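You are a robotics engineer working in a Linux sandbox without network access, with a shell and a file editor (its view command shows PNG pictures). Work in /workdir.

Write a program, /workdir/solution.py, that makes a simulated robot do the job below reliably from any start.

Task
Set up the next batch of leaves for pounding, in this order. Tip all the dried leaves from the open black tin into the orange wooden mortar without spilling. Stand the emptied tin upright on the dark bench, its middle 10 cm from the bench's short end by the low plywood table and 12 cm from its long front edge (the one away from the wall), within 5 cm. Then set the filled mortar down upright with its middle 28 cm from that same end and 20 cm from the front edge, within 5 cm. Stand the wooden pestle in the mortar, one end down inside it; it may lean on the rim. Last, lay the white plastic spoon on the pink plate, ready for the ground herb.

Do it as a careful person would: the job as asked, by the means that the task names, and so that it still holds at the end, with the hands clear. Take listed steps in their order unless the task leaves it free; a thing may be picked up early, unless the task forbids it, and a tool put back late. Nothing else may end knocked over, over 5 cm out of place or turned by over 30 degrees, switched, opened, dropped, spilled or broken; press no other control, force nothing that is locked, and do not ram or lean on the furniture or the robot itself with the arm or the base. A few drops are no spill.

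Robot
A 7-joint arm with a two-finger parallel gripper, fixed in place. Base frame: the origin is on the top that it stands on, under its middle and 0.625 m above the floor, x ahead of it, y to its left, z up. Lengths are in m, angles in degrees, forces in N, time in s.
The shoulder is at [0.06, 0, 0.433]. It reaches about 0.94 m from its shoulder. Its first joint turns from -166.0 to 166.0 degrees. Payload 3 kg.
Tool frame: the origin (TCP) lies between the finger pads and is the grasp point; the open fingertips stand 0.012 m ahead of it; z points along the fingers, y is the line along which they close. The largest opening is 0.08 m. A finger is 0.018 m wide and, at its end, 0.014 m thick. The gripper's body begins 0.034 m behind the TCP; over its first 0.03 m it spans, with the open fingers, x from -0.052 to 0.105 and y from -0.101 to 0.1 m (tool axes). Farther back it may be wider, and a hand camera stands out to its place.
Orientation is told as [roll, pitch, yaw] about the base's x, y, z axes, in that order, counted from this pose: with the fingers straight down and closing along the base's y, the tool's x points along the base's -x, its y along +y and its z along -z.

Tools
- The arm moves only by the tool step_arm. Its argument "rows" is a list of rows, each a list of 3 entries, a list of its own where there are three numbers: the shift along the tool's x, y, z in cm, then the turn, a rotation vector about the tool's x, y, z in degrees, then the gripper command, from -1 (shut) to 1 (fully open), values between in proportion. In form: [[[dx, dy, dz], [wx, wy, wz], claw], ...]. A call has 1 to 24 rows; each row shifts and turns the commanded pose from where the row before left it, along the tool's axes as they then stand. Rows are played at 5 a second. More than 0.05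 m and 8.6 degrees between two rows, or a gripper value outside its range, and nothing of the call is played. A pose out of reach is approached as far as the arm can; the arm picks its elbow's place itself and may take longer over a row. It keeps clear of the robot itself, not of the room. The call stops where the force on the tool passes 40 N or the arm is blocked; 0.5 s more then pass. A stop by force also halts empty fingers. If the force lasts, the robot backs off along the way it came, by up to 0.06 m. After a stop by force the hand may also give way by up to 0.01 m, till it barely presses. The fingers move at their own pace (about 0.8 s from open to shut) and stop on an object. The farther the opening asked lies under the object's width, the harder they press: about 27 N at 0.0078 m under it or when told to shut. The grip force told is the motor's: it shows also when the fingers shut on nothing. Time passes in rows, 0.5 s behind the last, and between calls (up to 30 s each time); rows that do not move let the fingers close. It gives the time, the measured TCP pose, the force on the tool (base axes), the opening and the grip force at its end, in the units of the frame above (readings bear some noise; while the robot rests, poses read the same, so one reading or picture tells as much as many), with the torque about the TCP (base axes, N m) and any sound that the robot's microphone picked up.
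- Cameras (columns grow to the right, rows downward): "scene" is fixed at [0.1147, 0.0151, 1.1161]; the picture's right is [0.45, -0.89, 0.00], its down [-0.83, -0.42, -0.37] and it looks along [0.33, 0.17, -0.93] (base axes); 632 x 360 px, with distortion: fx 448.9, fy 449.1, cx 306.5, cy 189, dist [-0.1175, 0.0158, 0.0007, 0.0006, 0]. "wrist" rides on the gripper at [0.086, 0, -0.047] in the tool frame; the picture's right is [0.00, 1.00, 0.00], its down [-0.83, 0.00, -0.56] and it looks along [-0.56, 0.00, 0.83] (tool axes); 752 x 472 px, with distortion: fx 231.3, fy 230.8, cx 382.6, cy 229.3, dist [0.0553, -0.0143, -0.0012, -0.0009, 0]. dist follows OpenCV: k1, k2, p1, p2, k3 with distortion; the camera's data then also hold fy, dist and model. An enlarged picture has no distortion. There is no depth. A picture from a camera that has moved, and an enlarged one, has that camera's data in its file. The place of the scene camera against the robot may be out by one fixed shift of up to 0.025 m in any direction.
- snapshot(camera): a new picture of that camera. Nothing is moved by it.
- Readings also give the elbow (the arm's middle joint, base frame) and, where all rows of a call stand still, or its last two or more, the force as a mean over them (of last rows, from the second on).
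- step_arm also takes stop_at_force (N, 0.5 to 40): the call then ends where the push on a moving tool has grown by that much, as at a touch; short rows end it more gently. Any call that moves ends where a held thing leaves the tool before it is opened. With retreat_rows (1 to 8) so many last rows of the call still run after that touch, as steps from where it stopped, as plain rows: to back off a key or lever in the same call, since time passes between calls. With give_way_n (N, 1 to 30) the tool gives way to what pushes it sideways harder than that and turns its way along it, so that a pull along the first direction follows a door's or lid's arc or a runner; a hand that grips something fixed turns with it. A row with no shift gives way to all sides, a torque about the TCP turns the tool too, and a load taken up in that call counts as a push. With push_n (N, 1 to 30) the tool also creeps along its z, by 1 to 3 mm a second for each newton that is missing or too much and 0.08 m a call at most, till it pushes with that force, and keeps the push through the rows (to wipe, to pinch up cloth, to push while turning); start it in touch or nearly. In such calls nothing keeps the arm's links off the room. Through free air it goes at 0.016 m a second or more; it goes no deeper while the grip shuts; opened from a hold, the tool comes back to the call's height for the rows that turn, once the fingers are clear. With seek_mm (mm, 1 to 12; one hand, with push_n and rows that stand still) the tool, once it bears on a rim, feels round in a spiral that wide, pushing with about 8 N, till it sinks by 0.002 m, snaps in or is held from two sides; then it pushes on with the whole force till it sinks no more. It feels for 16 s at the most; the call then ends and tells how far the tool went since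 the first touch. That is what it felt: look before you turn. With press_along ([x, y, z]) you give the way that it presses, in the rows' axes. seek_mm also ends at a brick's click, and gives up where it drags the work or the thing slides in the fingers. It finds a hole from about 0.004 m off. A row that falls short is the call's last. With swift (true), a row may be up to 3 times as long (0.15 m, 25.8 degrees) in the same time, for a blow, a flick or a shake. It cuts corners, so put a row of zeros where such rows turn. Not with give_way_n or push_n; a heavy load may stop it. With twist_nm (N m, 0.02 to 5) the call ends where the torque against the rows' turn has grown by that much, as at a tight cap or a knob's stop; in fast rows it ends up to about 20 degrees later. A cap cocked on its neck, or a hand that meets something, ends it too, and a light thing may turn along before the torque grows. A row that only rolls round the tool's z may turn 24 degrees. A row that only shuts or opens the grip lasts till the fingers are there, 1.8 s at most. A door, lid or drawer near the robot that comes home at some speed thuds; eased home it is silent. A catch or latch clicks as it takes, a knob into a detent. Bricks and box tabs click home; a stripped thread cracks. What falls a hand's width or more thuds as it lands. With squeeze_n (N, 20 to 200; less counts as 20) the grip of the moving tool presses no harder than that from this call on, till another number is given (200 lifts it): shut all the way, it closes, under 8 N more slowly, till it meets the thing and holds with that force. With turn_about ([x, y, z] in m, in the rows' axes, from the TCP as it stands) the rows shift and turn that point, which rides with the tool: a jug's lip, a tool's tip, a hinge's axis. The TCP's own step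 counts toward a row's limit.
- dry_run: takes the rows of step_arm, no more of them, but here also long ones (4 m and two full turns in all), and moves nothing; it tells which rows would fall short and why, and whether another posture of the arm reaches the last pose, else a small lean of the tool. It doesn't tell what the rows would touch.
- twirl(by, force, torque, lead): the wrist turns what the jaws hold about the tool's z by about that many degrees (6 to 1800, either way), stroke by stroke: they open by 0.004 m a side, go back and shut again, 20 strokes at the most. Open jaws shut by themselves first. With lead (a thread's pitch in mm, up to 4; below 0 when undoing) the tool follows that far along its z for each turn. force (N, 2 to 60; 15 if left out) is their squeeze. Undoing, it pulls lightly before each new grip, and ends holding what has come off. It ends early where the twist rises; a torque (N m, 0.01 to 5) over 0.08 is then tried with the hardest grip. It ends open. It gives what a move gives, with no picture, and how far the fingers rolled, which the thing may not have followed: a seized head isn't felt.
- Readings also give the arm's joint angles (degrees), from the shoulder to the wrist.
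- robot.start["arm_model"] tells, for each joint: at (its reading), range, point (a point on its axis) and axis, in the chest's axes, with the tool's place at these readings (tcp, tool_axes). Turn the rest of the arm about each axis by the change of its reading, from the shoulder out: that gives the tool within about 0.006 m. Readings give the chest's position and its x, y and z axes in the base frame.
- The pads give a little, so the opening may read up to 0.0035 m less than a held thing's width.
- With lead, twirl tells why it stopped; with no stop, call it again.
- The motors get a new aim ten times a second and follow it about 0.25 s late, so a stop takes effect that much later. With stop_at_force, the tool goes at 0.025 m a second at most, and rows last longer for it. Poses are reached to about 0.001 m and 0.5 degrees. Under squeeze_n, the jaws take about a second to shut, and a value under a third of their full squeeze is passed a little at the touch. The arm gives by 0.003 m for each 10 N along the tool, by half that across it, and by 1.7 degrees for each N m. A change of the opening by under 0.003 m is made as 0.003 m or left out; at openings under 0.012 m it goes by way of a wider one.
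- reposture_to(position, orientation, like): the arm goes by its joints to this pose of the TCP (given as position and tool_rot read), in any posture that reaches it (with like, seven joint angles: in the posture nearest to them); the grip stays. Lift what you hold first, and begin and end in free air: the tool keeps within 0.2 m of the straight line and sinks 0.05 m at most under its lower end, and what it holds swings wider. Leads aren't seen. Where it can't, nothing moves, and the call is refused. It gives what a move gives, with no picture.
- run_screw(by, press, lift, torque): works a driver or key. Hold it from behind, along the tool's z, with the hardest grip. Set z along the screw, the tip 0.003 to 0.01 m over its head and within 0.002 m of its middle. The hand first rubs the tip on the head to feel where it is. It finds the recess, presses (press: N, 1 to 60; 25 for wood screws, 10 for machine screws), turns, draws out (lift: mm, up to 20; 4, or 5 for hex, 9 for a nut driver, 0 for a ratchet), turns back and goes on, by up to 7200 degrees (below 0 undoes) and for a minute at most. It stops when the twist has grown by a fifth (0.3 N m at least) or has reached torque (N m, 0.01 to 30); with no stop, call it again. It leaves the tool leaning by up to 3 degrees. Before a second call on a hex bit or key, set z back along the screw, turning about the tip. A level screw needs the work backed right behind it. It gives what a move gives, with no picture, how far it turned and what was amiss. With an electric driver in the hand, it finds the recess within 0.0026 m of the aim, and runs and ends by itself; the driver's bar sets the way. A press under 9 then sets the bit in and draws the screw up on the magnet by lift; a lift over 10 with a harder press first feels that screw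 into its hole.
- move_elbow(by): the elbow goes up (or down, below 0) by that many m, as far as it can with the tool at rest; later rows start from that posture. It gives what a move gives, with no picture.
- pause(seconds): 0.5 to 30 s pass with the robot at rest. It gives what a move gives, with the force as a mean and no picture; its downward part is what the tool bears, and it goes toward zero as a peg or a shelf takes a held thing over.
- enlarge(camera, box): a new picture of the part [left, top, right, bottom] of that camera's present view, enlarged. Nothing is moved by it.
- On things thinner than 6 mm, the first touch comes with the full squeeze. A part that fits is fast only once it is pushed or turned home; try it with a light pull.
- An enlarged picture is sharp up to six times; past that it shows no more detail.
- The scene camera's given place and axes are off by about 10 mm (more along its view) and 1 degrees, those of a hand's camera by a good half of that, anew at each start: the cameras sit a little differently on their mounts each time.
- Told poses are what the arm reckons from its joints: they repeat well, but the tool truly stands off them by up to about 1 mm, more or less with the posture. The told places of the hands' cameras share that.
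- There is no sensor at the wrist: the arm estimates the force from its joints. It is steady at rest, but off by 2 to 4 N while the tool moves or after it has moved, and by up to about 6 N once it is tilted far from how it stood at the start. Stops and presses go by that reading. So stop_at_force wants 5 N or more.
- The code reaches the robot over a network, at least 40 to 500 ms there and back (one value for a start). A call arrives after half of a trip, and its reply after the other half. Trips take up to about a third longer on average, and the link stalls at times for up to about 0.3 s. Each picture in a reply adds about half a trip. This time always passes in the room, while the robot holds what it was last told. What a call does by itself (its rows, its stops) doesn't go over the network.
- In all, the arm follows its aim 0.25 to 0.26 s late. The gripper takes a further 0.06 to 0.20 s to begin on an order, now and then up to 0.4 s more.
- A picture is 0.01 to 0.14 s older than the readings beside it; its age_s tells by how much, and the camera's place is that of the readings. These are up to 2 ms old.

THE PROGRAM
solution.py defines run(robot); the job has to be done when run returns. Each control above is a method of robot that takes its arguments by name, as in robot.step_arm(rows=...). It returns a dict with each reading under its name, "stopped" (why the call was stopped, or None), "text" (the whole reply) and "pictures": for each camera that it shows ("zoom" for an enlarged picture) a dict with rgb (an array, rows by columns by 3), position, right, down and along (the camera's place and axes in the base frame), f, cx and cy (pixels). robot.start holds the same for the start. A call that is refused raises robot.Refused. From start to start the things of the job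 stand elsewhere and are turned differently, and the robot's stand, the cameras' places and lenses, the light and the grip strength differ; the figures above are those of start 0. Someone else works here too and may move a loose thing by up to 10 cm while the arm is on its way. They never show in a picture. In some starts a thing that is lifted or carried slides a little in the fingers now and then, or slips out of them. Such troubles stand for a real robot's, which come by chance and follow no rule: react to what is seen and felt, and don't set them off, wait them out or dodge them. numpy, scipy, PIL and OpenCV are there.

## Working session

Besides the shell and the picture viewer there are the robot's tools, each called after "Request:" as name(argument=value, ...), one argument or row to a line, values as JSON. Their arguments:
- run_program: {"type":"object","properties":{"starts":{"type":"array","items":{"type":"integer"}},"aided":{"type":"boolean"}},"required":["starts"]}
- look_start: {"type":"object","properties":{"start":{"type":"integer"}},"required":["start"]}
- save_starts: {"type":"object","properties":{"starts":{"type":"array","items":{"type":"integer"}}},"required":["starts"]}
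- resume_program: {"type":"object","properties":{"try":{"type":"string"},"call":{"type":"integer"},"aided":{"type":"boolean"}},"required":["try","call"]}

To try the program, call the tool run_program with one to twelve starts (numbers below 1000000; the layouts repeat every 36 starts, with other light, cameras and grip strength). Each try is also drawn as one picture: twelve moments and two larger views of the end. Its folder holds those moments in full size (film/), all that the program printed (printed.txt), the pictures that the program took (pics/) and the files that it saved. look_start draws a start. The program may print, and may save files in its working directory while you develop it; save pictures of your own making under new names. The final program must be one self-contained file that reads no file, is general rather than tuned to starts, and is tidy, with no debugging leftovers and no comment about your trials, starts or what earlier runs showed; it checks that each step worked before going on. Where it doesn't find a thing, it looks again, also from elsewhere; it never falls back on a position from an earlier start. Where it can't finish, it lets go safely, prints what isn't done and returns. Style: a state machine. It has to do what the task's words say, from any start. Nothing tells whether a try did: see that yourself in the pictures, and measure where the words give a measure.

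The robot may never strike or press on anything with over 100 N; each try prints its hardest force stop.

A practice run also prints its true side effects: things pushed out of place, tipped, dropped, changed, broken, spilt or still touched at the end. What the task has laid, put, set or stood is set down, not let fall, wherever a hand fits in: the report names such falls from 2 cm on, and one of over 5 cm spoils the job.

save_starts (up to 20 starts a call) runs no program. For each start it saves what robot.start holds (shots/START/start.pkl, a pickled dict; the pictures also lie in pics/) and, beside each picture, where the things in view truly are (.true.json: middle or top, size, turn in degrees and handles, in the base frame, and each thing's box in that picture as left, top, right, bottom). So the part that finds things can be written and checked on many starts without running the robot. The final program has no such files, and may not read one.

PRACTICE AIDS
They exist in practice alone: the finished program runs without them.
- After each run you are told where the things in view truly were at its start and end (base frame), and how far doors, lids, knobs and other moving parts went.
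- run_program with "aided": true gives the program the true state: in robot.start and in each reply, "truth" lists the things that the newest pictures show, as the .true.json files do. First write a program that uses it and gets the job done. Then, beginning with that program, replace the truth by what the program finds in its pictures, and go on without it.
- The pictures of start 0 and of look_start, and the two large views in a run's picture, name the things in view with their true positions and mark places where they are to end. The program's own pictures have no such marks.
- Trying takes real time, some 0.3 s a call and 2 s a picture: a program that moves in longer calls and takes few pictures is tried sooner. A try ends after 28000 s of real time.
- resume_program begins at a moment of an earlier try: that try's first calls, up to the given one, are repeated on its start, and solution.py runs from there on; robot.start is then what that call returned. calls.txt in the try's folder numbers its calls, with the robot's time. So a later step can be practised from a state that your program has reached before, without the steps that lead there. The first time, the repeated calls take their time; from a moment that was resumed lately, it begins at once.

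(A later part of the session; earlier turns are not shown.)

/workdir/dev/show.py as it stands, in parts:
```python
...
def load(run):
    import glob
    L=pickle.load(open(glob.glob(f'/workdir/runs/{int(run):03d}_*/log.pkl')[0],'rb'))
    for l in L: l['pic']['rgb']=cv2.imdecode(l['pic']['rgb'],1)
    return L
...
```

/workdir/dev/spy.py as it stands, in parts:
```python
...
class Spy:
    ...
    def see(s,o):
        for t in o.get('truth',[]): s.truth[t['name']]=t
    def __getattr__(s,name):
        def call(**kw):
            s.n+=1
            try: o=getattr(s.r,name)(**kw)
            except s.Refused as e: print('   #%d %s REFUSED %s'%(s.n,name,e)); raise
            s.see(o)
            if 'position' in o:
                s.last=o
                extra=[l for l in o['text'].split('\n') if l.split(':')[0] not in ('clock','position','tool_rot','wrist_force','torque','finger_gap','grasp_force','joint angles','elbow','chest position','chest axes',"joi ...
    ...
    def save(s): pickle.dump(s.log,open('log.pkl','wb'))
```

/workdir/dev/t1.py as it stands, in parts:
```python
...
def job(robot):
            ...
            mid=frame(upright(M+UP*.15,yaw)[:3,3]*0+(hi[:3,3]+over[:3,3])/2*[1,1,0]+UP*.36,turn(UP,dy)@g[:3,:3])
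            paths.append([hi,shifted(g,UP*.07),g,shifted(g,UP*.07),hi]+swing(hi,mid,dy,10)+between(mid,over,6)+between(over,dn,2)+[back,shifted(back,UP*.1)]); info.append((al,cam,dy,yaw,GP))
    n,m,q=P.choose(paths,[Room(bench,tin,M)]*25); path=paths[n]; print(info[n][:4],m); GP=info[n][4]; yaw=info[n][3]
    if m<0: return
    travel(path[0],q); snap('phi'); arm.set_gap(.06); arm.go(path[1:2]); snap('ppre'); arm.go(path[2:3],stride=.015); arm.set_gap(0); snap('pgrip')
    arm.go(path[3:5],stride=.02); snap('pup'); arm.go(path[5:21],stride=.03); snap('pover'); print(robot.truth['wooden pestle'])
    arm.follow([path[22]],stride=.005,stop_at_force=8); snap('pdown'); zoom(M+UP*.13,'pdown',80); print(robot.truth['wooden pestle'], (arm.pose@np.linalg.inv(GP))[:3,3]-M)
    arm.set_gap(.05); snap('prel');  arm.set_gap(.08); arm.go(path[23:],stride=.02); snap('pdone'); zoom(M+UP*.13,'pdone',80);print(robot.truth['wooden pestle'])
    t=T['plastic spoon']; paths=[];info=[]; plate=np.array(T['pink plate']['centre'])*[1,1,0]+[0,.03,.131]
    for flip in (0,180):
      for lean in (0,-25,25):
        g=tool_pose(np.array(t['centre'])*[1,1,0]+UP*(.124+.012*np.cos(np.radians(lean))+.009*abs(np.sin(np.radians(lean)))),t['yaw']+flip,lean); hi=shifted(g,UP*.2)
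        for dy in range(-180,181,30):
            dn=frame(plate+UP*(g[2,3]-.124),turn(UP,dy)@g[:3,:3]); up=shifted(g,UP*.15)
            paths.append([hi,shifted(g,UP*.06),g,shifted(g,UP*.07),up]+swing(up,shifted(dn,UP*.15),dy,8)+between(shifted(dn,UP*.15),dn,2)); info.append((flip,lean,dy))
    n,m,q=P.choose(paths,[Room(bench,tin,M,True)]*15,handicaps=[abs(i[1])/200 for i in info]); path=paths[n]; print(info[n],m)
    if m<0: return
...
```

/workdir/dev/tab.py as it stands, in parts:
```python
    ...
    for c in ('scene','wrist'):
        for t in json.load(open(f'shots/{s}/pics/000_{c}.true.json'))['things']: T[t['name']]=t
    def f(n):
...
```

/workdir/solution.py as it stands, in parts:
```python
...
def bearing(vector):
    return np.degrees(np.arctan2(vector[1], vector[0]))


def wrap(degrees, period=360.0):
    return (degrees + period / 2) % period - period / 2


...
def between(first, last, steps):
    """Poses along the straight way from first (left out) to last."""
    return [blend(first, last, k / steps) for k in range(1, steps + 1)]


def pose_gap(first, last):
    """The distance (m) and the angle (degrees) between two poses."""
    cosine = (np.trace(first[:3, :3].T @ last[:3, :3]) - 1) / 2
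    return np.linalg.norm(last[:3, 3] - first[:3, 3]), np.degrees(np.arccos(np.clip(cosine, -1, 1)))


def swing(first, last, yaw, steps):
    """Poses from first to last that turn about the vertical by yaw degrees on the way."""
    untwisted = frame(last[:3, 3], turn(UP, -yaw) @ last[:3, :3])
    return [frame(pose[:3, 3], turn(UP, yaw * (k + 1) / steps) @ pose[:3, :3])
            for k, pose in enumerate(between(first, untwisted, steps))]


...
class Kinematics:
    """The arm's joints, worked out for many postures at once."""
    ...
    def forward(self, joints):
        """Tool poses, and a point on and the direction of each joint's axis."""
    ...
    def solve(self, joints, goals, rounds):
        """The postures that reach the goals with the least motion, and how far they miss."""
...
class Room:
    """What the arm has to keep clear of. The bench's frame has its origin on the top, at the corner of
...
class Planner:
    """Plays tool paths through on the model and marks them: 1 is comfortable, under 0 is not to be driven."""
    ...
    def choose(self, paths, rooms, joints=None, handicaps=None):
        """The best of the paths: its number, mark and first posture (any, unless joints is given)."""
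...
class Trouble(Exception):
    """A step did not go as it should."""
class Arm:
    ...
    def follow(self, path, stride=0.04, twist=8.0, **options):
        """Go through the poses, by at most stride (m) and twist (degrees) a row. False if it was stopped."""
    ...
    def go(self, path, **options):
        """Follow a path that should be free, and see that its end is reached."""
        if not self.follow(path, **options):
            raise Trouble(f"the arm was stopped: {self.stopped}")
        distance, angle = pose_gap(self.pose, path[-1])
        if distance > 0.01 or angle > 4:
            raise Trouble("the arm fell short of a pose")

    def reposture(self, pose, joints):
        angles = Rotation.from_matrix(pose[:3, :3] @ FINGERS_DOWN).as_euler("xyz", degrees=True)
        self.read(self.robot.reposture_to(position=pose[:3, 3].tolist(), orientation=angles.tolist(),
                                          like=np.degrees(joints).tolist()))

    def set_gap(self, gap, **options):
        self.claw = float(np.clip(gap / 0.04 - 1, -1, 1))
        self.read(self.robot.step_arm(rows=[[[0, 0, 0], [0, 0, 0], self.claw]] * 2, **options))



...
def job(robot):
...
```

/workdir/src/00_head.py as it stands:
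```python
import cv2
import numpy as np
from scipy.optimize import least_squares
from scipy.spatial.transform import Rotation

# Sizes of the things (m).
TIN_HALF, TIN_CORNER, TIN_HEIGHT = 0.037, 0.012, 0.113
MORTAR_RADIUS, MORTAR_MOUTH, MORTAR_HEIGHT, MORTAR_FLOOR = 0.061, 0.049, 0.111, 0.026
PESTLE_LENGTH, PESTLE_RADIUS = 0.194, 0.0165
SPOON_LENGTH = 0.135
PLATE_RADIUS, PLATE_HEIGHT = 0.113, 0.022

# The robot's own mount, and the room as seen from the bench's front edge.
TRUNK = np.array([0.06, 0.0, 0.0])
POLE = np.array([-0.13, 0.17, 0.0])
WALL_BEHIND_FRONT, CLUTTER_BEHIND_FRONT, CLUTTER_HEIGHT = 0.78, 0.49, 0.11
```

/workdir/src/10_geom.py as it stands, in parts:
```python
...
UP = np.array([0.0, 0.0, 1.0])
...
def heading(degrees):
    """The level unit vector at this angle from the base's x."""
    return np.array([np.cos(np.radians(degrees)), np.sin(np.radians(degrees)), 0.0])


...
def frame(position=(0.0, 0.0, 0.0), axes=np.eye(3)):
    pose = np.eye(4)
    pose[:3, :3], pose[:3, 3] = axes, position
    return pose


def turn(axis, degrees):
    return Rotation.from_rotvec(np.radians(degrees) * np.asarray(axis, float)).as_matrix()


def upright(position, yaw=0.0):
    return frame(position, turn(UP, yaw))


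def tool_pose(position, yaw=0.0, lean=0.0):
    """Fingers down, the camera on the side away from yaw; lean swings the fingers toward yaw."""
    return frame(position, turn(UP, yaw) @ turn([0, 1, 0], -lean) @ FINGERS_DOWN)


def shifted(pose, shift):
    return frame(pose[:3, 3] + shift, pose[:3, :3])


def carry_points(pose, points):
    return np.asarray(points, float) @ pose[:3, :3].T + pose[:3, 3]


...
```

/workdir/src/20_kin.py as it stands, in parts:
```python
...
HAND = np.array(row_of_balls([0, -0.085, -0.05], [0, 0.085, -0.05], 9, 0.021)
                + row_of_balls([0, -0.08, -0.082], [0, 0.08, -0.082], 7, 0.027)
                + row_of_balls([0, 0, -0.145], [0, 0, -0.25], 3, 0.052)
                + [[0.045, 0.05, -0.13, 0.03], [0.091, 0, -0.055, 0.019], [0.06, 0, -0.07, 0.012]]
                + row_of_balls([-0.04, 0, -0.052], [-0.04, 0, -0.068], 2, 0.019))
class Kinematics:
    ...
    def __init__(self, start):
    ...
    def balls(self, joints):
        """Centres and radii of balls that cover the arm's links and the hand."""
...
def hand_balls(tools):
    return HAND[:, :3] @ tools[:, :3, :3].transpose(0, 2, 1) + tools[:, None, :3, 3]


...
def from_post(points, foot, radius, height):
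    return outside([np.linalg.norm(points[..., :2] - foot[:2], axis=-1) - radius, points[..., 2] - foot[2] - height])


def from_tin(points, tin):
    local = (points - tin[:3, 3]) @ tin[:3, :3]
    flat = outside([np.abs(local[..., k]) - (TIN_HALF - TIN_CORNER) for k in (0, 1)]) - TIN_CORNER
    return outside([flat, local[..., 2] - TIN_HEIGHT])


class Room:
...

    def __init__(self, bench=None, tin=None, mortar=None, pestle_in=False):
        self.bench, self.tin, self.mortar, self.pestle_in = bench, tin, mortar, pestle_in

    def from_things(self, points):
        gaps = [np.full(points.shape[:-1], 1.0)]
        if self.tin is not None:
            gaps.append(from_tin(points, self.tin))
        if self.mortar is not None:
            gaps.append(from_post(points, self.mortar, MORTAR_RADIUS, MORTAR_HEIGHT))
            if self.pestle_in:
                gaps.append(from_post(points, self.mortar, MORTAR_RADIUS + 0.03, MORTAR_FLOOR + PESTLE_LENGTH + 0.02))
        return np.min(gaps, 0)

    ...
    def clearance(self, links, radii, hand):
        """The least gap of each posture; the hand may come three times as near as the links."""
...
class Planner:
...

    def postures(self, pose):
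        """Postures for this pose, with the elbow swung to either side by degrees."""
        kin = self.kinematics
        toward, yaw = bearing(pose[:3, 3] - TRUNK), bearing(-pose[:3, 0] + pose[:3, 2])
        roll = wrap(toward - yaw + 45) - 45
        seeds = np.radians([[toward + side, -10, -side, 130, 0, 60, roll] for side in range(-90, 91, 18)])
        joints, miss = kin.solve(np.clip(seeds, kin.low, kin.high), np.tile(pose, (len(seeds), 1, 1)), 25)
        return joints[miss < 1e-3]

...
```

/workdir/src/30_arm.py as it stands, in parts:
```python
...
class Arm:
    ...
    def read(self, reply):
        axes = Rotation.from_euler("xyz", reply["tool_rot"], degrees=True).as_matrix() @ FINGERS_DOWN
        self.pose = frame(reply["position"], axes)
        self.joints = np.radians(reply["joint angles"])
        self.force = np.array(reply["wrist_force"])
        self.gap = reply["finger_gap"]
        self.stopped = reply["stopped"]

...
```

View /workdir/dev/m1.png

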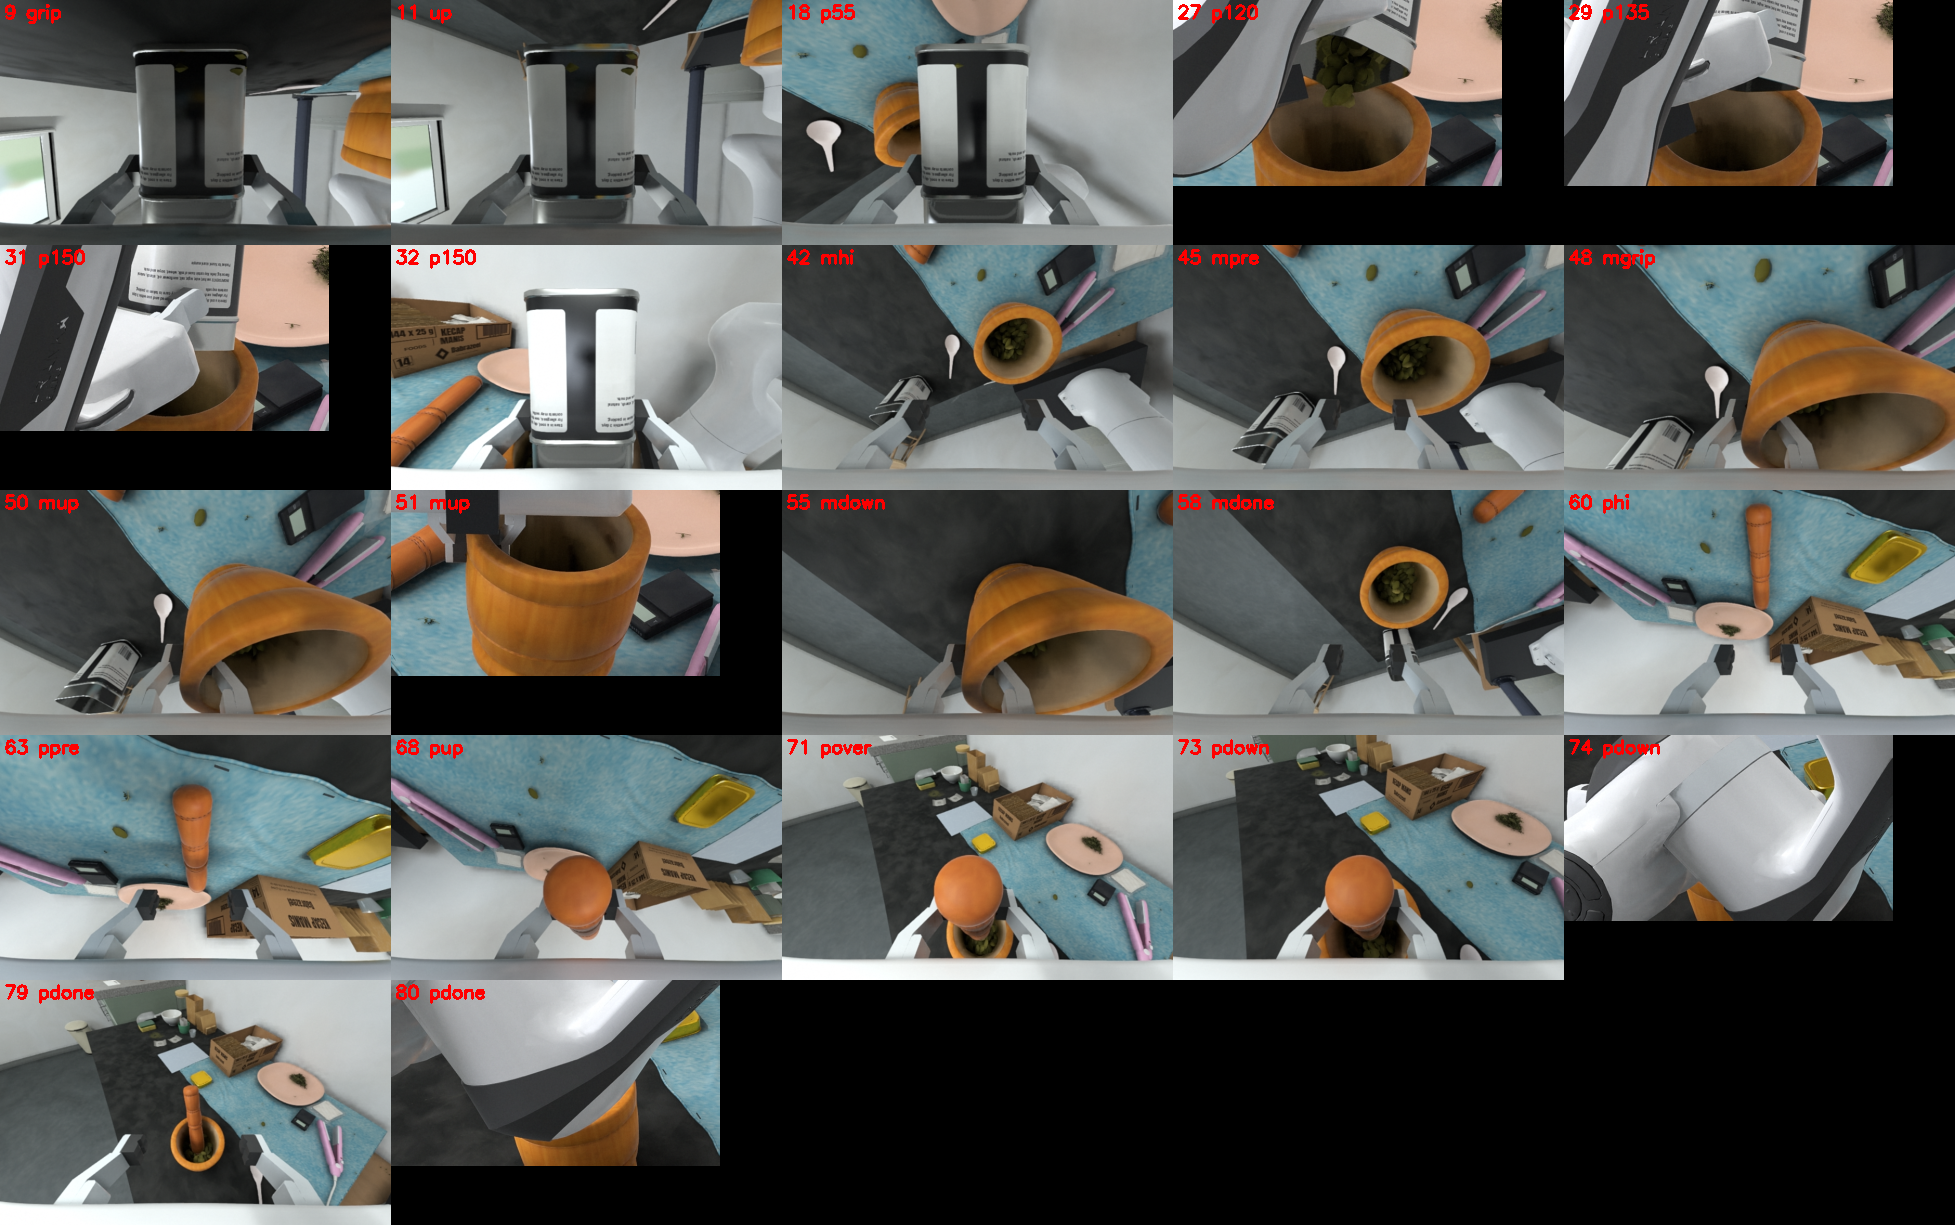

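```bash
cd /workdir
python3 - <<'E'
s=open('/workdir/src/20_kin.py').read()
s=s.replace('''    def __init__(self, bench=None, tin=None, mortar=None, pestle_in=False):
        self.bench, self.tin, self.mortar, self.pestle_in = bench, tin, mortar, pestle_in
''','''    def __init__(self, bench=None, tin=None, mortar=None, pestle=None):
        self.bench, self.tin, self.mortar, self.pestle = bench, tin, mortar, pestle
''')
s=s.replace('''            gaps.append(from_post(points, self.mortar, MORTAR_RADIUS, MORTAR_HEIGHT))
            if self.pestle_in:
                gaps.append(from_post(points, self.mortar, MORTAR_RADIUS + 0.03, MORTAR_FLOOR + PESTLE_LENGTH + 0.02))
''','''            gaps.append(from_post(points, self.mortar[:3, 3], MORTAR_RADIUS, MORTAR_HEIGHT))
        if self.pestle is not None:
            gaps.append(from_rod(points, self.pestle, PESTLE_LENGTH, PESTLE_RADIUS + 0.01))
''')
s=s.replace('''def from_tin(points, tin):''','''def from_rod(points, rod, length, radius):
    """The rod runs from its frame's origin along its z."""
    local = (points - rod[:3, 3]) @ rod[:3, :3]
    local[..., 2] -= np.clip(local[..., 2], 0, length)
    return np.linalg.norm(local, axis=-1) - radius


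def from_tin(points, tin):''')
s=s.replace('''    def postures(self, pose):''','''    def joint_way(self, first, last, room):
        """The least gap on the straight way between two postures."""
        return room.clearance(*self.kinematics.balls(np.linspace(first, last, 25)[1:])).min()

    def postures(self, pose):''')
open('/workdir/src/20_kin.py','w').write(s)
E
cat > src/60_moves.py <<'E'
# ---------------------------------------------------------------- grips and paths

# The tin's and the mortar's frames lie under their middles; the spoon's too, with x toward its bowl.
# The pestle's frame lies in its thick end, with z along it.
TIN_GRIP = tool_pose([0.018 - TIN_HALF, 0, TIN_HEIGHT - 0.028], lean=60)
TIN_LIP = np.array([0.0332, -0.0332, TIN_HEIGHT])
MORTAR_SAG = 4.5
PESTLE_LEAN = 17.0


def pouring(mortar, toward, tilt):
    """The tin's pose when it is tilted over a corner, with that lip just short of the mortar's middle."""
    axes = turn(UP, toward + 45) @ turn(heading(45), tilt)
    lift = np.interp(tilt, [0, 30, 60, 90, 130, 150], [0.135, 0.115, 0.066, 0.011, 0.010, 0.015])
    lip = mortar[:3, 3] + (MORTAR_HEIGHT + lift) * UP - 0.02 * heading(toward)
    return frame(lip - axes @ TIN_LIP, axes)


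def backed(pose, distance):
    return pose @ frame([0, 0, -distance])


def raised(pose, height):
    return shifted(pose, height * UP)


def turned(pose, axis, degrees, about):
    """The pose turned about an axis through a point."""
    spin = turn(axis, degrees)
    return frame(about + spin @ (pose[:3, 3] - about), spin @ pose[:3, :3])


def mortar_grips():
    return [upright([0, 0, 0], place) @ tool_pose([0.055, 0, MORTAR_HEIGHT - 0.022], side)
            for place in range(0, 360, 30) for side in (90, -90)]


def pestle_grip(slant):
    return tool_pose([0, 0, 0.14], lean=90 - slant) @ upright([0, 0, 0], 180)


def leaning_pestle(mortar, toward, lean):
    return frame(mortar[:3, 3] + MORTAR_FLOOR * UP, turn(heading(toward + 90), lean))


def spoon_grips():
    """Grips on the spoon with the fingertips on the bench, and how much each is second best."""
    grips, handicaps = [], []
    for along, handicap in ((0.0, 0.0), (-0.022, 0.1), (-0.045, 0.25), (0.042, 0.3)):
        for side in (0, 180):
            for lean in (0, 15, -15, 30, -30, 45):
                height = 0.012 * np.cos(np.radians(lean)) + 0.007 * abs(np.sin(np.radians(lean)))
                grips.append(tool_pose([along, 0, height], side, lean))
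                handicaps.append(handicap + abs(lean) / 120)
    return grips, handicaps


def spoon_line(spoon):
    """Balls (centres, radii) that cover the spoon."""
    along = np.linspace(-0.063, 0.052, 11)
    return carry_points(spoon, np.outer(along, [1, 0, 0])), np.where(along > 0.02, 0.016, 0.006)


def choose_spots(bench, spoon):
    """Where to stand the tin and the mortar: as near their goals as leaves room to take the spoon later.
    Also tells whether there is such room."""
    shifts = np.array([np.zeros(3)] + [reach * heading(way) for reach in (0.01, 0.02, 0.028) for way in range(0, 360, 30)])
    grips, handicaps = spoon_grips()
    hands = hand_balls(spoon @ np.array(grips))
    line, widths = spoon_line(spoon)
    spots, gaps = [], []
    for goal, radius in ((TIN_GOAL, TIN_REACH), (MORTAR_GOAL, MORTAR_RADIUS)):
        spots.append(carry_points(bench, goal + shifts))
        gaps.append(np.array([np.minimum((from_post(hands, spot, radius, TIN_HEIGHT) - HAND[:, 3]).min(1),
                                         (from_post(line, spot, radius, TIN_HEIGHT) - widths).min() + 0.006)
                              for spot in spots[-1]]))
    gap = np.minimum(gaps[0][:, None], gaps[1][None])
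    off = np.linalg.norm(shifts, axis=1)
    rank = np.minimum(gap, 0.02) / 0.012 - handicaps - (off[:, None, None] ** 2 + off[None, :, None] ** 2) / 0.04 ** 2
    tin, mortar, grip = np.unravel_index(np.argmax(rank), rank.shape)
    return spots[0][tin], spots[1][mortar], gap[tin, mortar, grip] > 0.006


E
sed -i 's/^TIN_HALF, TIN_CORNER, TIN_HEIGHT = .*/TIN_HALF, TIN_CORNER, TIN_REACH, TIN_HEIGHT = 0.037, 0.012, 0.047, 0.113/' src/00_head.py
python3 - <<'E'
s=open('/workdir/src/00_head.py').read()
s=s.replace("# Sizes of","# The goals in the bench's frame: from the short end, and (below 0) in from the front edge.\nTIN_GOAL = np.array([0.10, -0.12, 0.0])\nMORTAR_GOAL = np.array([0.28, -0.20, 0.0])\n\n# Sizes of")
open('/workdir/src/00_head.py','w').write(s)
E
cat > dev/spots.py <<'E'
import pickle,time,json,glob
for f in sorted(glob.glob('src/[0126]*.py')): exec(open(f).read().replace('gap[tin, mortar, grip] > 0.006','(gap[tin, mortar, grip],grip)'))
bench=upright([.25,.575,.124]); G,H=spoon_grips()
for s in range(36):
    T={t['name']:t for c in ('scene','wrist') for t in json.load(open(f'shots/{s}/pics/000_{c}.true.json'))['things']}
    t=T['plastic spoon']; a,b,(g,k)=choose_spots(bench,upright([*t['centre'][:2],.124],t['yaw']))
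    print(s,((a-[.35,.455,0])[:2]*1000).round(),((b-[.53,.375,0])[:2]*1000).round(),'%.3f'%g,G[k][0,3],'%.2f'%H[k],end=' || ' if s%2==0 else '\n')
E
python3 dev/spots.py
```

```text
0 [ 0. -0.] [ 0. -0.] 0.050 0.0 0.00 || 1 [ 0. -0.] [ 0. -0.] 0.025 0.0 0.00
2 [9. 5.] [ 0. -0.] 0.020 0.0 0.00 || 3 [ 0. -0.] [ 0. -0.] 0.026 0.0 0.00
4 [ 0. -0.] [10. -0.] 0.020 0.0 0.00 || 5 [ 0. -0.] [ 0. -0.] 0.021 0.042 0.55
6 [ 0. -0.] [5. 9.] 0.020 0.0 0.00 || 7 [ 0. -0.] [ 0. -0.] 0.020 0.042 0.55
8 [ 0. -0.] [ 0. -0.] 0.026 0.0 0.00 || 9 [ 0. -0.] [10. -0.] 0.021 -0.022 0.10
10 [ 0. -0.] [ 0. -0.] 0.043 0.0 0.00 || 11 [ 0. -0.] [ 0. -0.] 0.023 0.042 0.30
12 [ 0. -0.] [ 0. -0.] 0.043 0.0 0.00 || 13 [ 0. -0.] [10. -0.] 0.025 0.0 0.00
14 [ 0. -0.] [ 0. -0.] 0.020 -0.045 0.38 || 15 [9. 5.] [ 0. -0.] 0.020 -0.022 0.10
16 [ 0. -0.] [ 0. -0.] 0.025 0.0 0.00 || 17 [ 0. -0.] [ 0. -0.] 0.026 0.0 0.00
18 [ 0. -0.] [ 0. -0.] 0.043 0.0 0.00 || 19 [ 0. -0.] [10. -0.] 0.027 -0.022 0.10
20 [ 0. -0.] [ 0. -0.] 0.045 0.0 0.00 || 21 [ 0. -0.] [ 0. -0.] 0.023 -0.022 0.10
22 [ 0. -0.] [ 0. -0.] 0.020 -0.045 0.25 || 23 [ 0. 10.] [ 0. -0.] 0.023 0.0 0.12
24 [ 0. -0.] [ 0. -0.] 0.020 0.0 0.00 || 25 [ 0. -0.] [ 0. -0.] 0.019 0.0 0.00
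26 [ 0. -0.] [ 0. -0.] 0.030 0.0 0.00 || 27 [ 0. -0.] [ 0. -0.] 0.052 0.0 0.00
28 [ 0. -0.] [ 0. -0.] 0.028 0.0 0.00 || 29 [ 0. -0.] [ 0. -0.] 0.026 0.0 0.00
30 [ 0. -0.] [10. -0.] 0.024 0.0 0.00 || 31 [ 0. -0.] [ 0. -0.] 0.020 0.0 0.00
32 [ 0. -0.] [ 0. -0.] 0.027 0.0 0.00 || 33 [ 0. -0.] [ 0. -0.] 0.049 0.0 0.00
34 [ 0. -0.] [ 0. -0.] 0.021 0.042 0.55 || 35 [ 0. -0.] [ 0. -0.] 0.027 0.0 0.00
```

```bash
cd /workdir; cat > dev/job0.py <<'E'

SURVEY = [([0.47, 0.22, 0.52], 0, -10), ([0.50, 0.28, 0.44], 90, -34), ([0.56, 0.14, 0.42], 170, -10), ([0.50,0.10,0.42], 90, 15),
          ([0.50, 0.30, 0.44], -60, -10), ([0.56, 0.22, 0.42], 0, -55), ([0.36, 0.40, 0.44], 0, -20), ([0.66, 0.38, 0.44], 20, -20)]
NAMES=dict(tin='dried leaf tin',mortar='wooden mortar',pestle='wooden pestle',spoon='plastic spoon',plate='pink plate')
class Job:
    def __init__(self, robot):
        self.robot=robot; self.arm=Arm(robot); self.kin=Kinematics(robot.start); self.planner=Planner(self.kin)
        self.bench=self.tin=self.mortar=self.standing=None
    def room(self,**without):
        return Room(**{**dict(bench=self.bench,tin=self.tin,mortar=self.mortar,pestle=self.standing),**without})
    def snap(self,tag,pts=None):
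        self.robot.tag=tag
        if pts is None: self.pic=self.robot.snapshot(camera='wrist')['pictures']['wrist']; return
        self.pic=p=self.robot.snapshot(camera='wrist')['pictures']['wrist']
        c=(pts-p['position'])@np.array([p['right'],p['down'],p['along']]).T; uv=c[:,:2]/c[:,2:]*p['f']+[p['cx'],p['cy']]
        a=np.clip(uv.min(0),0,[752,472]).astype(int); b=np.clip(uv.max(0),0,[752,472]).astype(int)
        self.robot.tag=tag+'z'; self.robot.enlarge(camera='wrist',box=[*a.tolist(),*b.tolist()])
    def true(self,n):
        t=self.robot.truth[NAMES[n]]
        if n=='pestle':
            ax=-heading(t['yaw']); return frame(np.array(t['centre'])-ax*.097,np.c_[-UP,np.cross(ax,-UP),ax])
        return upright([*t['centre'][:2],.124],t['yaw'])
    def travel(self,pose,joints):
        arm,room=self.arm,self.room()
        for rise in (0,0.1,0.2):
            first=self.kin.solve(arm.joints[None],raised(arm.pose,rise)[None],12)[0][0]
            for drop in (0,0.1,0.2):
                last=self.kin.solve(joints[None],raised(pose,drop)[None],12)[0][0]
                if self.planner.joint_way(first,last,room)>0.04: break
            else: continue
            break
        else: raise Trouble('no way')
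        if rise: arm.go([raised(arm.pose,rise)])
        pieces=int(np.ceil(np.degrees(np.abs(last-first)[:6].max())/60+1e-6))
        for q in np.linspace(first,last,pieces+1)[1:]: arm.reposture(self.kin.forward(q[None])[0][0],q)
        arm.go([pose])
    def look_at(self,point,height):
        poses=[]
        for yaw in range(-90,181,30):
            p=tool_pose([0,0,0],yaw,-20); poses.append([shifted(p,point+height*UP-carry_points(p,[.086,0,-.047]))])
        n,m,q=self.planner.choose(poses,[self.room()],handicaps=[pose_gap(self.arm.pose,p[0])[1]/900 for p in poses])
        self.travel(poses[n][0],q)
    def locate(self,n,z,r,height):
        c=self.true(n)[:3,3]*[1,1,0]+UP*(.124+z)
        if n=='pestle': c=carry_points(self.true(n),[0,0,.097])
        self.look_at(c,height); self.snap('look_'+n,c+r*np.array([heading(a) for a in range(0,360,30)])); return self.true(n)
    def same(self,n,pose):
        if np.linalg.norm(self.true(n)[:3,3]-pose[:3,3])>.006: raise Trouble(n+' moved')
    def plan(self,paths,rooms,joints=None,handicaps=None):
        n,m,q=self.planner.choose(paths,rooms,joints,handicaps); print('plan',n,round(m,2))
        if m<=0: raise Trouble('no plan')
        return n,q
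    def held(self):
        if self.arm.gap<.002: raise Trouble('lost')
    def survey(self):
        for p,yaw,lean in SURVEY:
            pose=tool_pose(p,yaw,lean); n,q=self.plan([[pose]],[self.room(bench=upright([.25,.575,.124]))]); self.travel(pose,q); self.snap('survey')
        self.bench=upright([.25,.575,.124]); self.tin=self.true('tin'); self.mortar=self.true('mortar'); self.spoon=self.true('spoon')
        return self.do_tin
    def do_tin(self):
        arm=self.arm
        self.mortar=self.locate('mortar',.111,.08,.24); self.tin=self.locate('tin',.113,.065,.22)
        paths=[];info=[]
        for k in range(4):
            tin=self.tin@upright([0,0,0],90*k); g=tin@TIN_GRIP; pre=backed(g,.06); hi=raised(pre,.12); up=raised(g,.14)
            for az in range(60,181,15):
                po=[pouring(self.mortar,az,t)@TIN_GRIP for t in range(0,151,15)]
                dy=az+45-(wrap(bearing(tin[:3,0])-100)+100)
                paths.append([hi]+between(hi,pre,2)+[g]+between(g,up,2)+swing(up,po[0],dy,10)+po[1:]); info.append(az)
        n,q=self.plan(paths,[self.room()]*2+[self.room(tin=None)]*14+[self.room(tin=None,mortar=None)]*10); path=paths[n]; az=info[n]
        self.travel(path[0],q); arm.go(path[1:3]); self.snap('pre_tin'); self.same('tin',self.tin)
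        arm.go([backed(path[3],.025)],stride=.01); self.snap('near_tin'); self.same('tin',self.tin)
        arm.go(path[3:4],stride=.01); arm.set_gap(0); self.snap('grip_tin'); self.held()
        arm.go(path[4:6],stride=.025); self.snap('up_tin'); self.held()
        arm.go(path[6:16],stride=.03,twist=6); self.snap('p0'); self.mortar=self.true('mortar')
        for a,b in ((5,56),(60,101),(105,151)):
            arm.go([pouring(self.mortar,az,t)@TIN_GRIP for t in range(a,b,5)],twist=5 if b<105 else 2.2); self.snap('p%d'%(b-1)); self.held(); self.mortar=self.true('mortar')
        arm.go([pouring(self.mortar,az,t)@TIN_GRIP for t in range(145,-1,-5)],twist=7); self.snap('back')
        self.spots=choose_spots(self.bench,self.true('spoon')); paths=[]
        for dy in range(-180,41,20):
            g=upright(self.spots[0],az+45+dy)@TIN_GRIP; up=raised(g,.14); pre=backed(g,.06)
            paths.append(swing(arm.pose,up,dy,10)+between(up,g,3)+[pre,raised(pre,.12)])
        n,q=self.plan(paths,[self.room(tin=None)]*15,arm.joints); path=paths[n]
        arm.go(path[:11]+[raised(path[12],.025)]); self.snap('over_tin'); self.held()
        arm.follow([raised(path[12],-.01)],stride=.004,stop_at_force=6)
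        arm.set_gap(.08); arm.go(path[13:],stride=.02); self.tin=self.true('tin')
        self.tin=self.locate('tin',.113,.065,.22)
        return self.do_mortar
    def do_mortar(self):
        arm=self.arm; self.mortar=self.locate('mortar',.111,.08,.24); paths=[]; grips=mortar_grips()
        M=upright(self.mortar[:3,3])
        for G in grips:
            g=M@G; up=raised(g,.055); dn=upright(self.spots[1])@G
            paths.append([raised(g,.12),raised(g,.06),g,up]+between(up,raised(dn,.055),4)+[dn,raised(dn,.12)])
        n,q=self.plan(paths,[self.room(mortar=None)]*10); path=paths[n]; out=grips[n][:3,3]*[1,1,0]/.055
        self.travel(path[0],q); arm.set_gap(.05); self.snap('hi_mortar'); arm.go([raised(path[2],.045)]); self.snap('pre_mortar'); self.same('mortar',M)
        arm.go(path[2:3],stride=.015); arm.set_gap(0); self.snap('grip_mortar')
        level=lambda p: turned(p,np.cross(UP,out),MORTAR_SAG,p[:3,3])
        arm.go([level(path[3])],stride=.012); self.snap('up_mortar'); self.held(); print(self.robot.truth['wooden mortar'])
        arm.go([level(p) for p in path[4:8]],stride=.025); self.snap('over_mortar'); self.held()
        arm.go([raised(level(path[8]),.025)],stride=.015)
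        arm.follow([raised(level(path[8]),-.01)],stride=.005,stop_at_force=10); print(self.robot.truth['wooden mortar'])
        arm.set_gap(.04); arm.go([backed(arm.pose,.05)]+path[9:],stride=.02); self.mortar=self.true('mortar')
        self.mortar=self.locate('mortar',.111,.08,.24)
        return self.do_pestle
    def do_pestle(self):
        arm=self.arm; lying=self.locate('pestle',.016,.115,.28); paths=[];info=[]; M=self.mortar
        for slant in (20,10):
            G=pestle_grip(slant); g=lying@G; hi=raised(g,.26)
            for dy in range(-260,261,20):
                yaw=bearing(lying[:3,2])+dy
                over=upright(M[:3,3]+UP*.135,yaw)@G; dn=upright(M[:3,3]+UP*MORTAR_FLOOR,yaw)@G
                le=turned(dn,heading(yaw+90),PESTLE_LEAN,M[:3,3]+UP*MORTAR_FLOOR); back=backed(le,.07)
                paths.append([raised(g,.16),raised(g,.07),g]+between(g,hi,3)+swing(hi,over,dy,14)+between(over,dn,2)+[le,back,raised(back,.1)]); info.append((slant,yaw,G))
        n,q=self.plan(paths,[self.room()]*25,handicaps=[(20-i[0])/50+abs(wrap(i[1]))/300 for i in info]); path=paths[n]; slant,yaw,G=info[n]; print(slant,yaw)
        self.travel(path[0],q); arm.set_gap(.06); self.snap('hi_pestle'); arm.go([raised(path[2],.05)]); self.snap('pre_pestle'); self.same('pestle',lying)
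        arm.go(path[2:3],stride=.015); arm.set_gap(0); self.snap('grip_pestle')
        arm.go(path[3:6],stride=.025); self.snap('up_pestle'); self.held(); arm.go(path[6:20],stride=.03); self.snap('over_pestle'); self.held(); self.same('mortar',M)
        arm.go([raised(path[21],.05)],stride=.015); arm.follow([raised(path[21],-.005)],stride=.005,stop_at_force=8); self.snap('down_pestle')
        foot=(arm.pose@np.linalg.inv(G))[:3,3]; print('foot',foot-M[:3,3])
        arm.follow([turned(raised(arm.pose,.002),heading(yaw+90),PESTLE_LEAN,foot)],stride=.005,twist=2,stop_at_force=6); print(self.robot.truth['wooden pestle'])
        arm.set_gap(.08); arm.go(path[23:],stride=.02); self.snap('left_pestle')
        self.standing=leaning_pestle(M,yaw,24)
        self.look_at(M[:3,3]+UP*.111,.33); self.snap('look_standing',M[:3,3]+UP*.15+.11*np.array([heading(a) for a in range(0,360,30)]))
        return self.do_spoon
    def do_spoon(self):
        arm=self.arm; plate=self.locate('plate',.02,.14,.33); sp=self.locate('spoon',0,.09,.33); paths=[];hs=[]
        spot=plate[:3,3]+[0,.025,.006]
        for G,h in zip(*spoon_grips()):
            g=sp@G; hi=raised(g,.24)
            for end in (0,180):
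              for extra in (-360,0,360):
                dy=wrap(end-bearing(sp[:3,0]))+extra
                if abs(dy)>230: continue
                dn=upright(spot,end)@G
                paths.append([hi,raised(g,.12),raised(g,.06),g,raised(g,.12),hi]+swing(hi,raised(dn,.2),dy,8)+between(raised(dn,.2),dn,2)); hs.append(h)
        n,q=self.plan(paths,[self.room()]*16,handicaps=hs); path=paths[n]; print(hs[n])
        self.travel(path[0],q); arm.set_gap(.05); arm.go([raised(path[3],.05)]); self.snap('pre_spoon'); self.same('spoon',sp)
        arm.go([raised(path[3],.01)],stride=.015)
        arm.follow([raised(path[3],-.005)],stride=.003,stop_at_force=5); arm.go([raised(arm.pose,.001)]); arm.set_gap(0); self.snap('grip_spoon'); self.held()
        arm.go(path[4:6],stride=.025); self.snap('up_spoon'); self.held(); arm.go(path[6:15]); self.snap('over_spoon'); self.held(); arm.go([raised(path[15],.02)])
        arm.follow([raised(path[15],-.01)],stride=.003,stop_at_force=5); arm.set_gap(.05); arm.go([raised(arm.pose,.2)]); self.locate('plate',.02,.14,.33)
def run(robot):
    robot=Spy(robot); job=Job(robot); state=job.survey; fails=0
    try:
        while state and fails<3:
            print('STATE',state.__name__)
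            try: state=state()
            except (Trouble,robot.Refused) as e:
                print('TROUBLE',e); fails+=1; job.snap('trouble')
                if job.arm.claw==-1 and job.arm.gap>.002: break
                job.arm.set_gap(.08); job.arm.follow([backed(job.arm.pose,.03),raised(backed(job.arm.pose,.03),.12)])
    finally: robot.save(); print('\n'*40)
E
python3 - <<'E'
s=open('/workdir/dev/spy.py').read()
s=s.replace("""        for t in o.get('truth',[]): s.truth[t['name']]=t
""","""        for t in o.get('truth',[]):
            n=t['name']; old=s.truth.get(n); s.truth[n]=t
            if old and n in ('dried leaf tin','wooden mortar','wooden pestle','plastic spoon','pink plate'):
                l=o if 'position' in o else s.last
                d=np.array(t['centre'])-old['centre']
                R=Rotation.from_euler('xyz',l['tool_rot'],degrees=True).as_matrix()@np.diag([-1.,1,-1]); rel=(t['centre']-np.array(l['position']))@R
                if np.linalg.norm(d)>.0025 and np.linalg.norm(rel-s.rel.get(n,9))>.0025: print('   !! #%d'%(s.n),n,old['centre'],'->',t['centre'],'yaw',t['yaw'],'tilt',t['tilt'],'rel',rel.round(3),'was',np.round(s.rel.get(n,9),3))
                s.rel[n]=rel
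""").replace("s.n=0;","s.n=0; s.rel={};")
open('/workdir/dev/spy.py','w').write(s)
E
cat src/[0-3]*.py src/60*.py dev/spy.py dev/job0.py > solution.py
```

```text
(no output)
```

Request:
run_program(
  starts=[5,29],
  aided=true,
)

```text
start 5: the program ran to its end; ended at 100 s after 75 calls; force stops 0; side effects: none; picture: runs/007_start5/film.png
truly, at the start (base frame, m): dried leaf tin middle [0.539, 0.431, 0.181], turned -79.0 degrees; wooden mortar middle [0.376, 0.154, 0.181], turned 180.0 degrees; bench front strip top [0.88, 0.445, 0.124], turned 180.0 degrees; wooden pestle middle [0.577, 0.137, 0.141], turned -74.0 degrees; plastic spoon middle [0.421, 0.475, 0.126], turned 89.0 degrees; pink plate middle [0.55, -0.075, 0.136], turned 173.0 degrees
truly, at the end (base frame, m): dried leaf tin middle [0.539, 0.431, 0.181], turned -79.0 degrees; wooden mortar middle [0.376, 0.154, 0.181], turned 180.0 degrees; bench front strip top [0.88, 0.445, 0.124], turned 180.0 degrees; wooden pestle middle [0.577, 0.137, 0.141], turned -74.0 degrees; mortar top [0.376, 0.154, 0.151], turned 180.0 degrees; plastic spoon middle [0.421, 0.475, 0.126], turned 89.0 degrees; pink plate middle [0.55, -0.075, 0.136], turned 173.0 degrees
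truly, parts that move: sealer jaw turns from 15 (shut) to 0 (open) degrees: 14.7 at the start, 14.7 to 14.7 on the way, 14.7 at the end; scale power key slides from 0 (shut) to 1 (open) mm: -0 at the start, -0 to -0 on the way, -0 at the end; scale tare key slides from 0 (shut) to 1 (open) mm: -0 at the start, -0 to -0 on the way, -0 at the end; sealer power key slides from 0 (shut) to 2 (open) mm: -0 at the start, -0 to -0 on the way, -0 at the end
, -1.02, -0.86]
   #50 step5 t67 p[0.3701, 0.399, 0.5882] F[0.0, -1.1, -0.3] T[0.34, -0.07, -0.13] gap 0.0799/0 q[46, -1, 0, 96, 14, 99, 47] 
STATE survey
plan 0 1.0
   #51 repo t69 p[0.4698, 0.2199, 0.5205] F[-0.4, -1.0, -0.5] T[0.25, 0.07, -0.01] gap 0.0799/0 q[29, -12, -2, 117, 4, 84, 26] 
   #52 step2 t70 p[0.4698, 0.2202, 0.5202] F[-0.4, -1.0, -0.6] T[0.25, 0.08, 0.01] gap 0.0799/0 q[29, -12, -2, 117, 4, 84, 26] 
plan 0 1.0
   #54 repo t73 p[0.4995, 0.28, 0.4402] F[0.3, -2.3, 0.7] T[0.29, 0.05, -0.25] gap 0.0799/0 q[36, 8, 6, 106, -25, 90, -42] 
   #55 step2 t74 p[0.5005, 0.2796, 0.44] F[0.3, -0.6, 0.5] T[0.26, 0.1, -0.32] gap 0.0799/0 q[36, 9, 6, 106, -26, 90, -42] 
plan 0 1.0
   #57 repo t77 p[0.5599, 0.1397, 0.4199] F[-0.8, -0.5, -0.1] T[-0.08, -0.04, -0.09] gap 0.0799/0 q[16, -8, 1, 132, -6, 47, -150] 
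   #58 step2 t78 p[0.5599, 0.14, 0.42] F[-0.5, -0.1, -0.1] T[-0.12, -0.02, -0.1] gap 0.0799/0 q[16, -8, 1, 132, -6, 47, -150] 
plan 0 1.0
   #60 repo t81 p[0.5001, 0.1003, 0.4203] F[-1.7, 0.3, -0.4] T[0.13, -0.15, -0.07] gap 0.0799/0 q[13, -17, -4, 140, 16, 56, -90] 
   #61 step2 t82 p[0.5002, 0.1002, 0.4203] F[-1.5, 0.4, -0.8] T[0.08, -0.16, -0.05] gap 0.0799/0 q[13, -17, -5, 140, 17, 56, -91] 
plan 0 1.0
   #63 repo t87 p[0.4997, 0.3003, 0.4398] F[-0.6, -0.9, -0.1] T[0.07, -0.05, -0.17] gap 0.0799/0 q[31, -3, 1, 121, 11, 62, 86] 
   #64 step2 t88 p[0.5008, 0.3, 0.4399] F[-0.5, -0.8, -0.6] T[0.04, -0.1, -0.14] gap 0.0799/0 q[31, -3, 1, 121, 11, 62, 85] 
plan 0 1.0
   #66 repo t90 p[0.5373, 0.2766, 0.422] F[-0.4, -1.0, 0.8] T[0.15, -0.16, 0.01] gap 0.0799/0 q[21, 18, 4, 95, 13, 94, 54] 
   #67 repo t92 p[0.5605, 0.2201, 0.4201] F[-0.9, 0.0, 0.6] T[0.15, 0.04, 0.0] gap 0.0799/0 q[12, 38, 8, 68, 15, 126, 23] 
   #68 step2 t93 p[0.5594, 0.2199, 0.4195] F[-0.3, -0.4, 0.3] T[0.16, 0.05, -0.11] gap 0.0799/0 q[12, 38, 8, 69, 14, 126, 23] 
plan 0 1.0
   #70 repo t96 p[0.3596, 0.4002, 0.4399] F[-1.0, -0.7, 0.1] T[0.02, -0.23, -0.05] gap 0.0799/0 q[50, -1, -2, 116, 15, 78, 43] 
   #71 step2 t97 p[0.3605, 0.3999, 0.4402] F[-0.5, -0.5, -0.2] T[-0.07, -0.15, -0.02] gap 0.0799/0 q[50, 0, -3, 116, 15, 79, 43] 
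plan 0 -1.0
TROUBLE no plan
   #74 step2 t98 p[0.3605, 0.3999, 0.4402] F[-0.4, -0.6, -0.1] T[-0.06, -0.14, -0.03] gap 0.0799/0 q[50, 0, -3, 116, 15, 79, 43] mean force: [-0.42, -0.46, -0.12]
   #75 step5 t100 p[0.37, 0.3988, 0.5885] F[-0.1, -1.3, -1.0] T[0.56, 0.09, -0.11] gap 0.0799/0 q[48, -1, -2, 95, 15, 100, 47]

start 29: the program ran to its end; ended at 95 s after 75 calls; force stops 0; side effects: none; picture: runs/007_start29/film.png
truly, at the start (base frame, m): dried leaf tin middle [0.328, 0.348, 0.181], turned 0.0 degrees; wooden mortar middle [0.376, 0.154, 0.181], turned 180.0 degrees; bench front strip top [0.88, 0.445, 0.124], turned 180.0 degrees; wooden pestle middle [0.577, 0.137, 0.141], turned -74.0 degrees; mortar top [0.376, 0.154, 0.151], turned 180.0 degrees; plastic spoon middle [0.391, 0.28, 0.126], turned 180.0 degrees; pink plate middle [0.55, -0.075, 0.136], turned 173.0 degrees; scale power key middle [0.435, 0.058, 0.137], slid to -0.0 (shut 0.0, open 0.001); scale tare key middle [0.399, 0.053, 0.137], slid to -0.0 (shut 0.0, open 0.001); pocket scale middle [0.42, 0.032, 0.132], turned -173.0 degrees; sealer jaw middle [0.351, 0.043, 0.135], turned to 14.7 degrees (shut 15.0, open 0.0); filter bag pack middle [0.396, -0.072, 0.129], turned 168.0 degrees; heat sealer middle [0.319, 0.052, 0.135], turned -66.0 degrees; sealer power key middle [0.298, 0.082, 0.145], slid to -0.0 (shut 0.0, open 0.002); stacked drawstring tea bag middle [0.732, -0.09, 0.204], turned 178.0 degrees; stacked drawstring tea bag middle [0.728, -0.135, 0.202], turned 177.0 degrees
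truly, at the end (base frame, m): dried leaf tin middle [0.328, 0.348, 0.181], turned 0.0 degrees; wooden mortar middle [0.376, 0.154, 0.181], turned 180.0 degrees; bench front strip top [0.88, 0.445, 0.124], turned 180.0 degrees; wooden pestle middle [0.577, 0.137, 0.141], turned -74.0 degrees; mortar top [0.376, 0.154, 0.151], turned 180.0 degrees; plastic spoon middle [0.391, 0.28, 0.126], turned 180.0 degrees; pink plate middle [0.55, -0.075, 0.136], turned 173.0 degrees
truly, parts that move: scale power key slides from 0 (shut) to 1 (open) mm: -0 at the start, -0 to -0 on the way, -0 at the end; scale tare key slides from 0 (shut) to 1 (open) mm: -0 at the start, -0 to -0 on the way, -0 at the end; sealer jaw turns from 15 (shut) to 0 (open) degrees: 14.7 at the start, 14.7 to 14.7 on the way, 14.7 at the end; sealer power key slides from 0 (shut) to 2 (open) mm: -0 at the start, -0 to -0 on the way, -0 at the end
89, 0.65, -3.01]
   #50 step5 t63 p[0.3708, 0.3998, 0.5877] F[1.2, 0.8, -1.9] T[-0.17, 0.17, -0.09] gap 0.0799/0 q[47, -1, -1, 95, 14, 100, 47] 
STATE survey
plan 0 1.0
   #51 repo t66 p[0.4702, 0.2207, 0.5197] F[2.3, 0.7, -0.5] T[-0.08, 0.33, -0.14] gap 0.0799/0 q[29, -11, -2, 117, 4, 84, 26] 
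   #52 step2 t66 p[0.4701, 0.2194, 0.5209] F[2.1, 0.7, -0.1] T[-0.07, 0.31, -0.12] gap 0.0799/0 q[29, -12, -2, 117, 4, 84, 26] 
plan 0 1.0
   #54 repo t69 p[0.4996, 0.2805, 0.4401] F[-0.3, -0.5, 0.4] T[0.08, -0.15, -0.04] gap 0.0799/0 q[36, 8, 6, 106, -25, 90, -42] 
   #55 step2 t70 p[0.4997, 0.2803, 0.44] F[-0.3, -0.6, 0.5] T[0.11, -0.15, -0.01] gap 0.0799/0 q[36, 9, 6, 106, -26, 90, -42] 
plan 0 1.0
   #57 repo t74 p[0.5593, 0.1405, 0.4198] F[-1.0, 0.4, -0.8] T[0.01, -0.07, -0.08] gap 0.0799/0 q[16, -8, 1, 132, -6, 47, -149] 
   #58 step2 t75 p[0.5603, 0.1397, 0.4208] F[0.5, 1.0, -0.1] T[-0.07, 0.11, -0.1] gap 0.0799/0 q[16, -8, 1, 132, -6, 47, -150] 
plan 0 1.0
   #60 repo t77 p[0.4998, 0.1007, 0.4199] F[1.0, -0.3, -1.5] T[0.05, 0.17, -0.13] gap 0.0799/0 q[13, -17, -5, 140, 16, 56, -90] 
   #61 step2 t78 p[0.4996, 0.0998, 0.4208] F[0.4, -1.4, -1.4] T[0.17, 0.16, -0.15] gap 0.0799/0 q[13, -17, -5, 140, 16, 56, -90] 
plan 0 1.0
   #63 repo t84 p[0.4998, 0.2997, 0.4402] F[0.6, 1.7, -0.5] T[-0.22, 0.06, -0.05] gap 0.0799/0 q[25, -3, 6, 121, 12, 62, 86] 
   #64 step2 t85 p[0.4998, 0.2998, 0.4402] F[0.6, 1.7, -0.5] T[-0.22, 0.06, -0.05] gap 0.0799/0 q[25, -3, 6, 121, 12, 62, 86] 
plan 0 1.0
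   #66 repo t86 p[0.5369, 0.2764, 0.4248] F[1.7, -1.3, -1.7] T[-0.1, 0.33, -0.14] gap 0.0799/0 q[20, 17, 5, 95, 14, 94, 54] 
   #67 repo t88 p[0.56, 0.2201, 0.4202] F[3.0, -0.7, -1.2] T[-0.17, 0.24, -0.16] gap 0.0799/0 q[12, 38, 8, 68, 14, 126, 23] 
   #68 step2 t89 p[0.5599, 0.2198, 0.4197] F[3.2, -0.3, -1.3] T[-0.15, 0.26, -0.11] gap 0.0799/0 q[12, 38, 8, 68, 14, 126, 24] 
plan 0 1.0
   #70 repo t91 p[0.36, 0.3997, 0.4398] F[-0.3, -0.9, -1.5] T[0.02, 0.12, -0.15] gap 0.0799/0 q[50, -1, -2, 116, 15, 78, 43] 
   #71 step2 t92 p[0.36, 0.4002, 0.4398] F[-0.8, -0.9, -1.3] T[-0.01, 0.05, -0.14] gap 0.0799/0 q[50, -1, -2, 117, 15, 78, 43] 
plan 0 -1.0
TROUBLE no plan
   #74 step2 t94 p[0.36, 0.4001, 0.4398] F[-0.7, -1.0, -1.3] T[-0.01, 0.05, -0.14] gap 0.0799/0 q[50, -1, -2, 117, 15, 78, 43] mean force: [-0.74, -0.98, -1.37]
   #75 step5 t95 p[0.3697, 0.4, 0.5886] F[0.8, 0.1, -1.0] T[-0.11, 0.12, -0.11] gap 0.0799/0 q[48, -1, -2, 95, 14, 99, 47]
```

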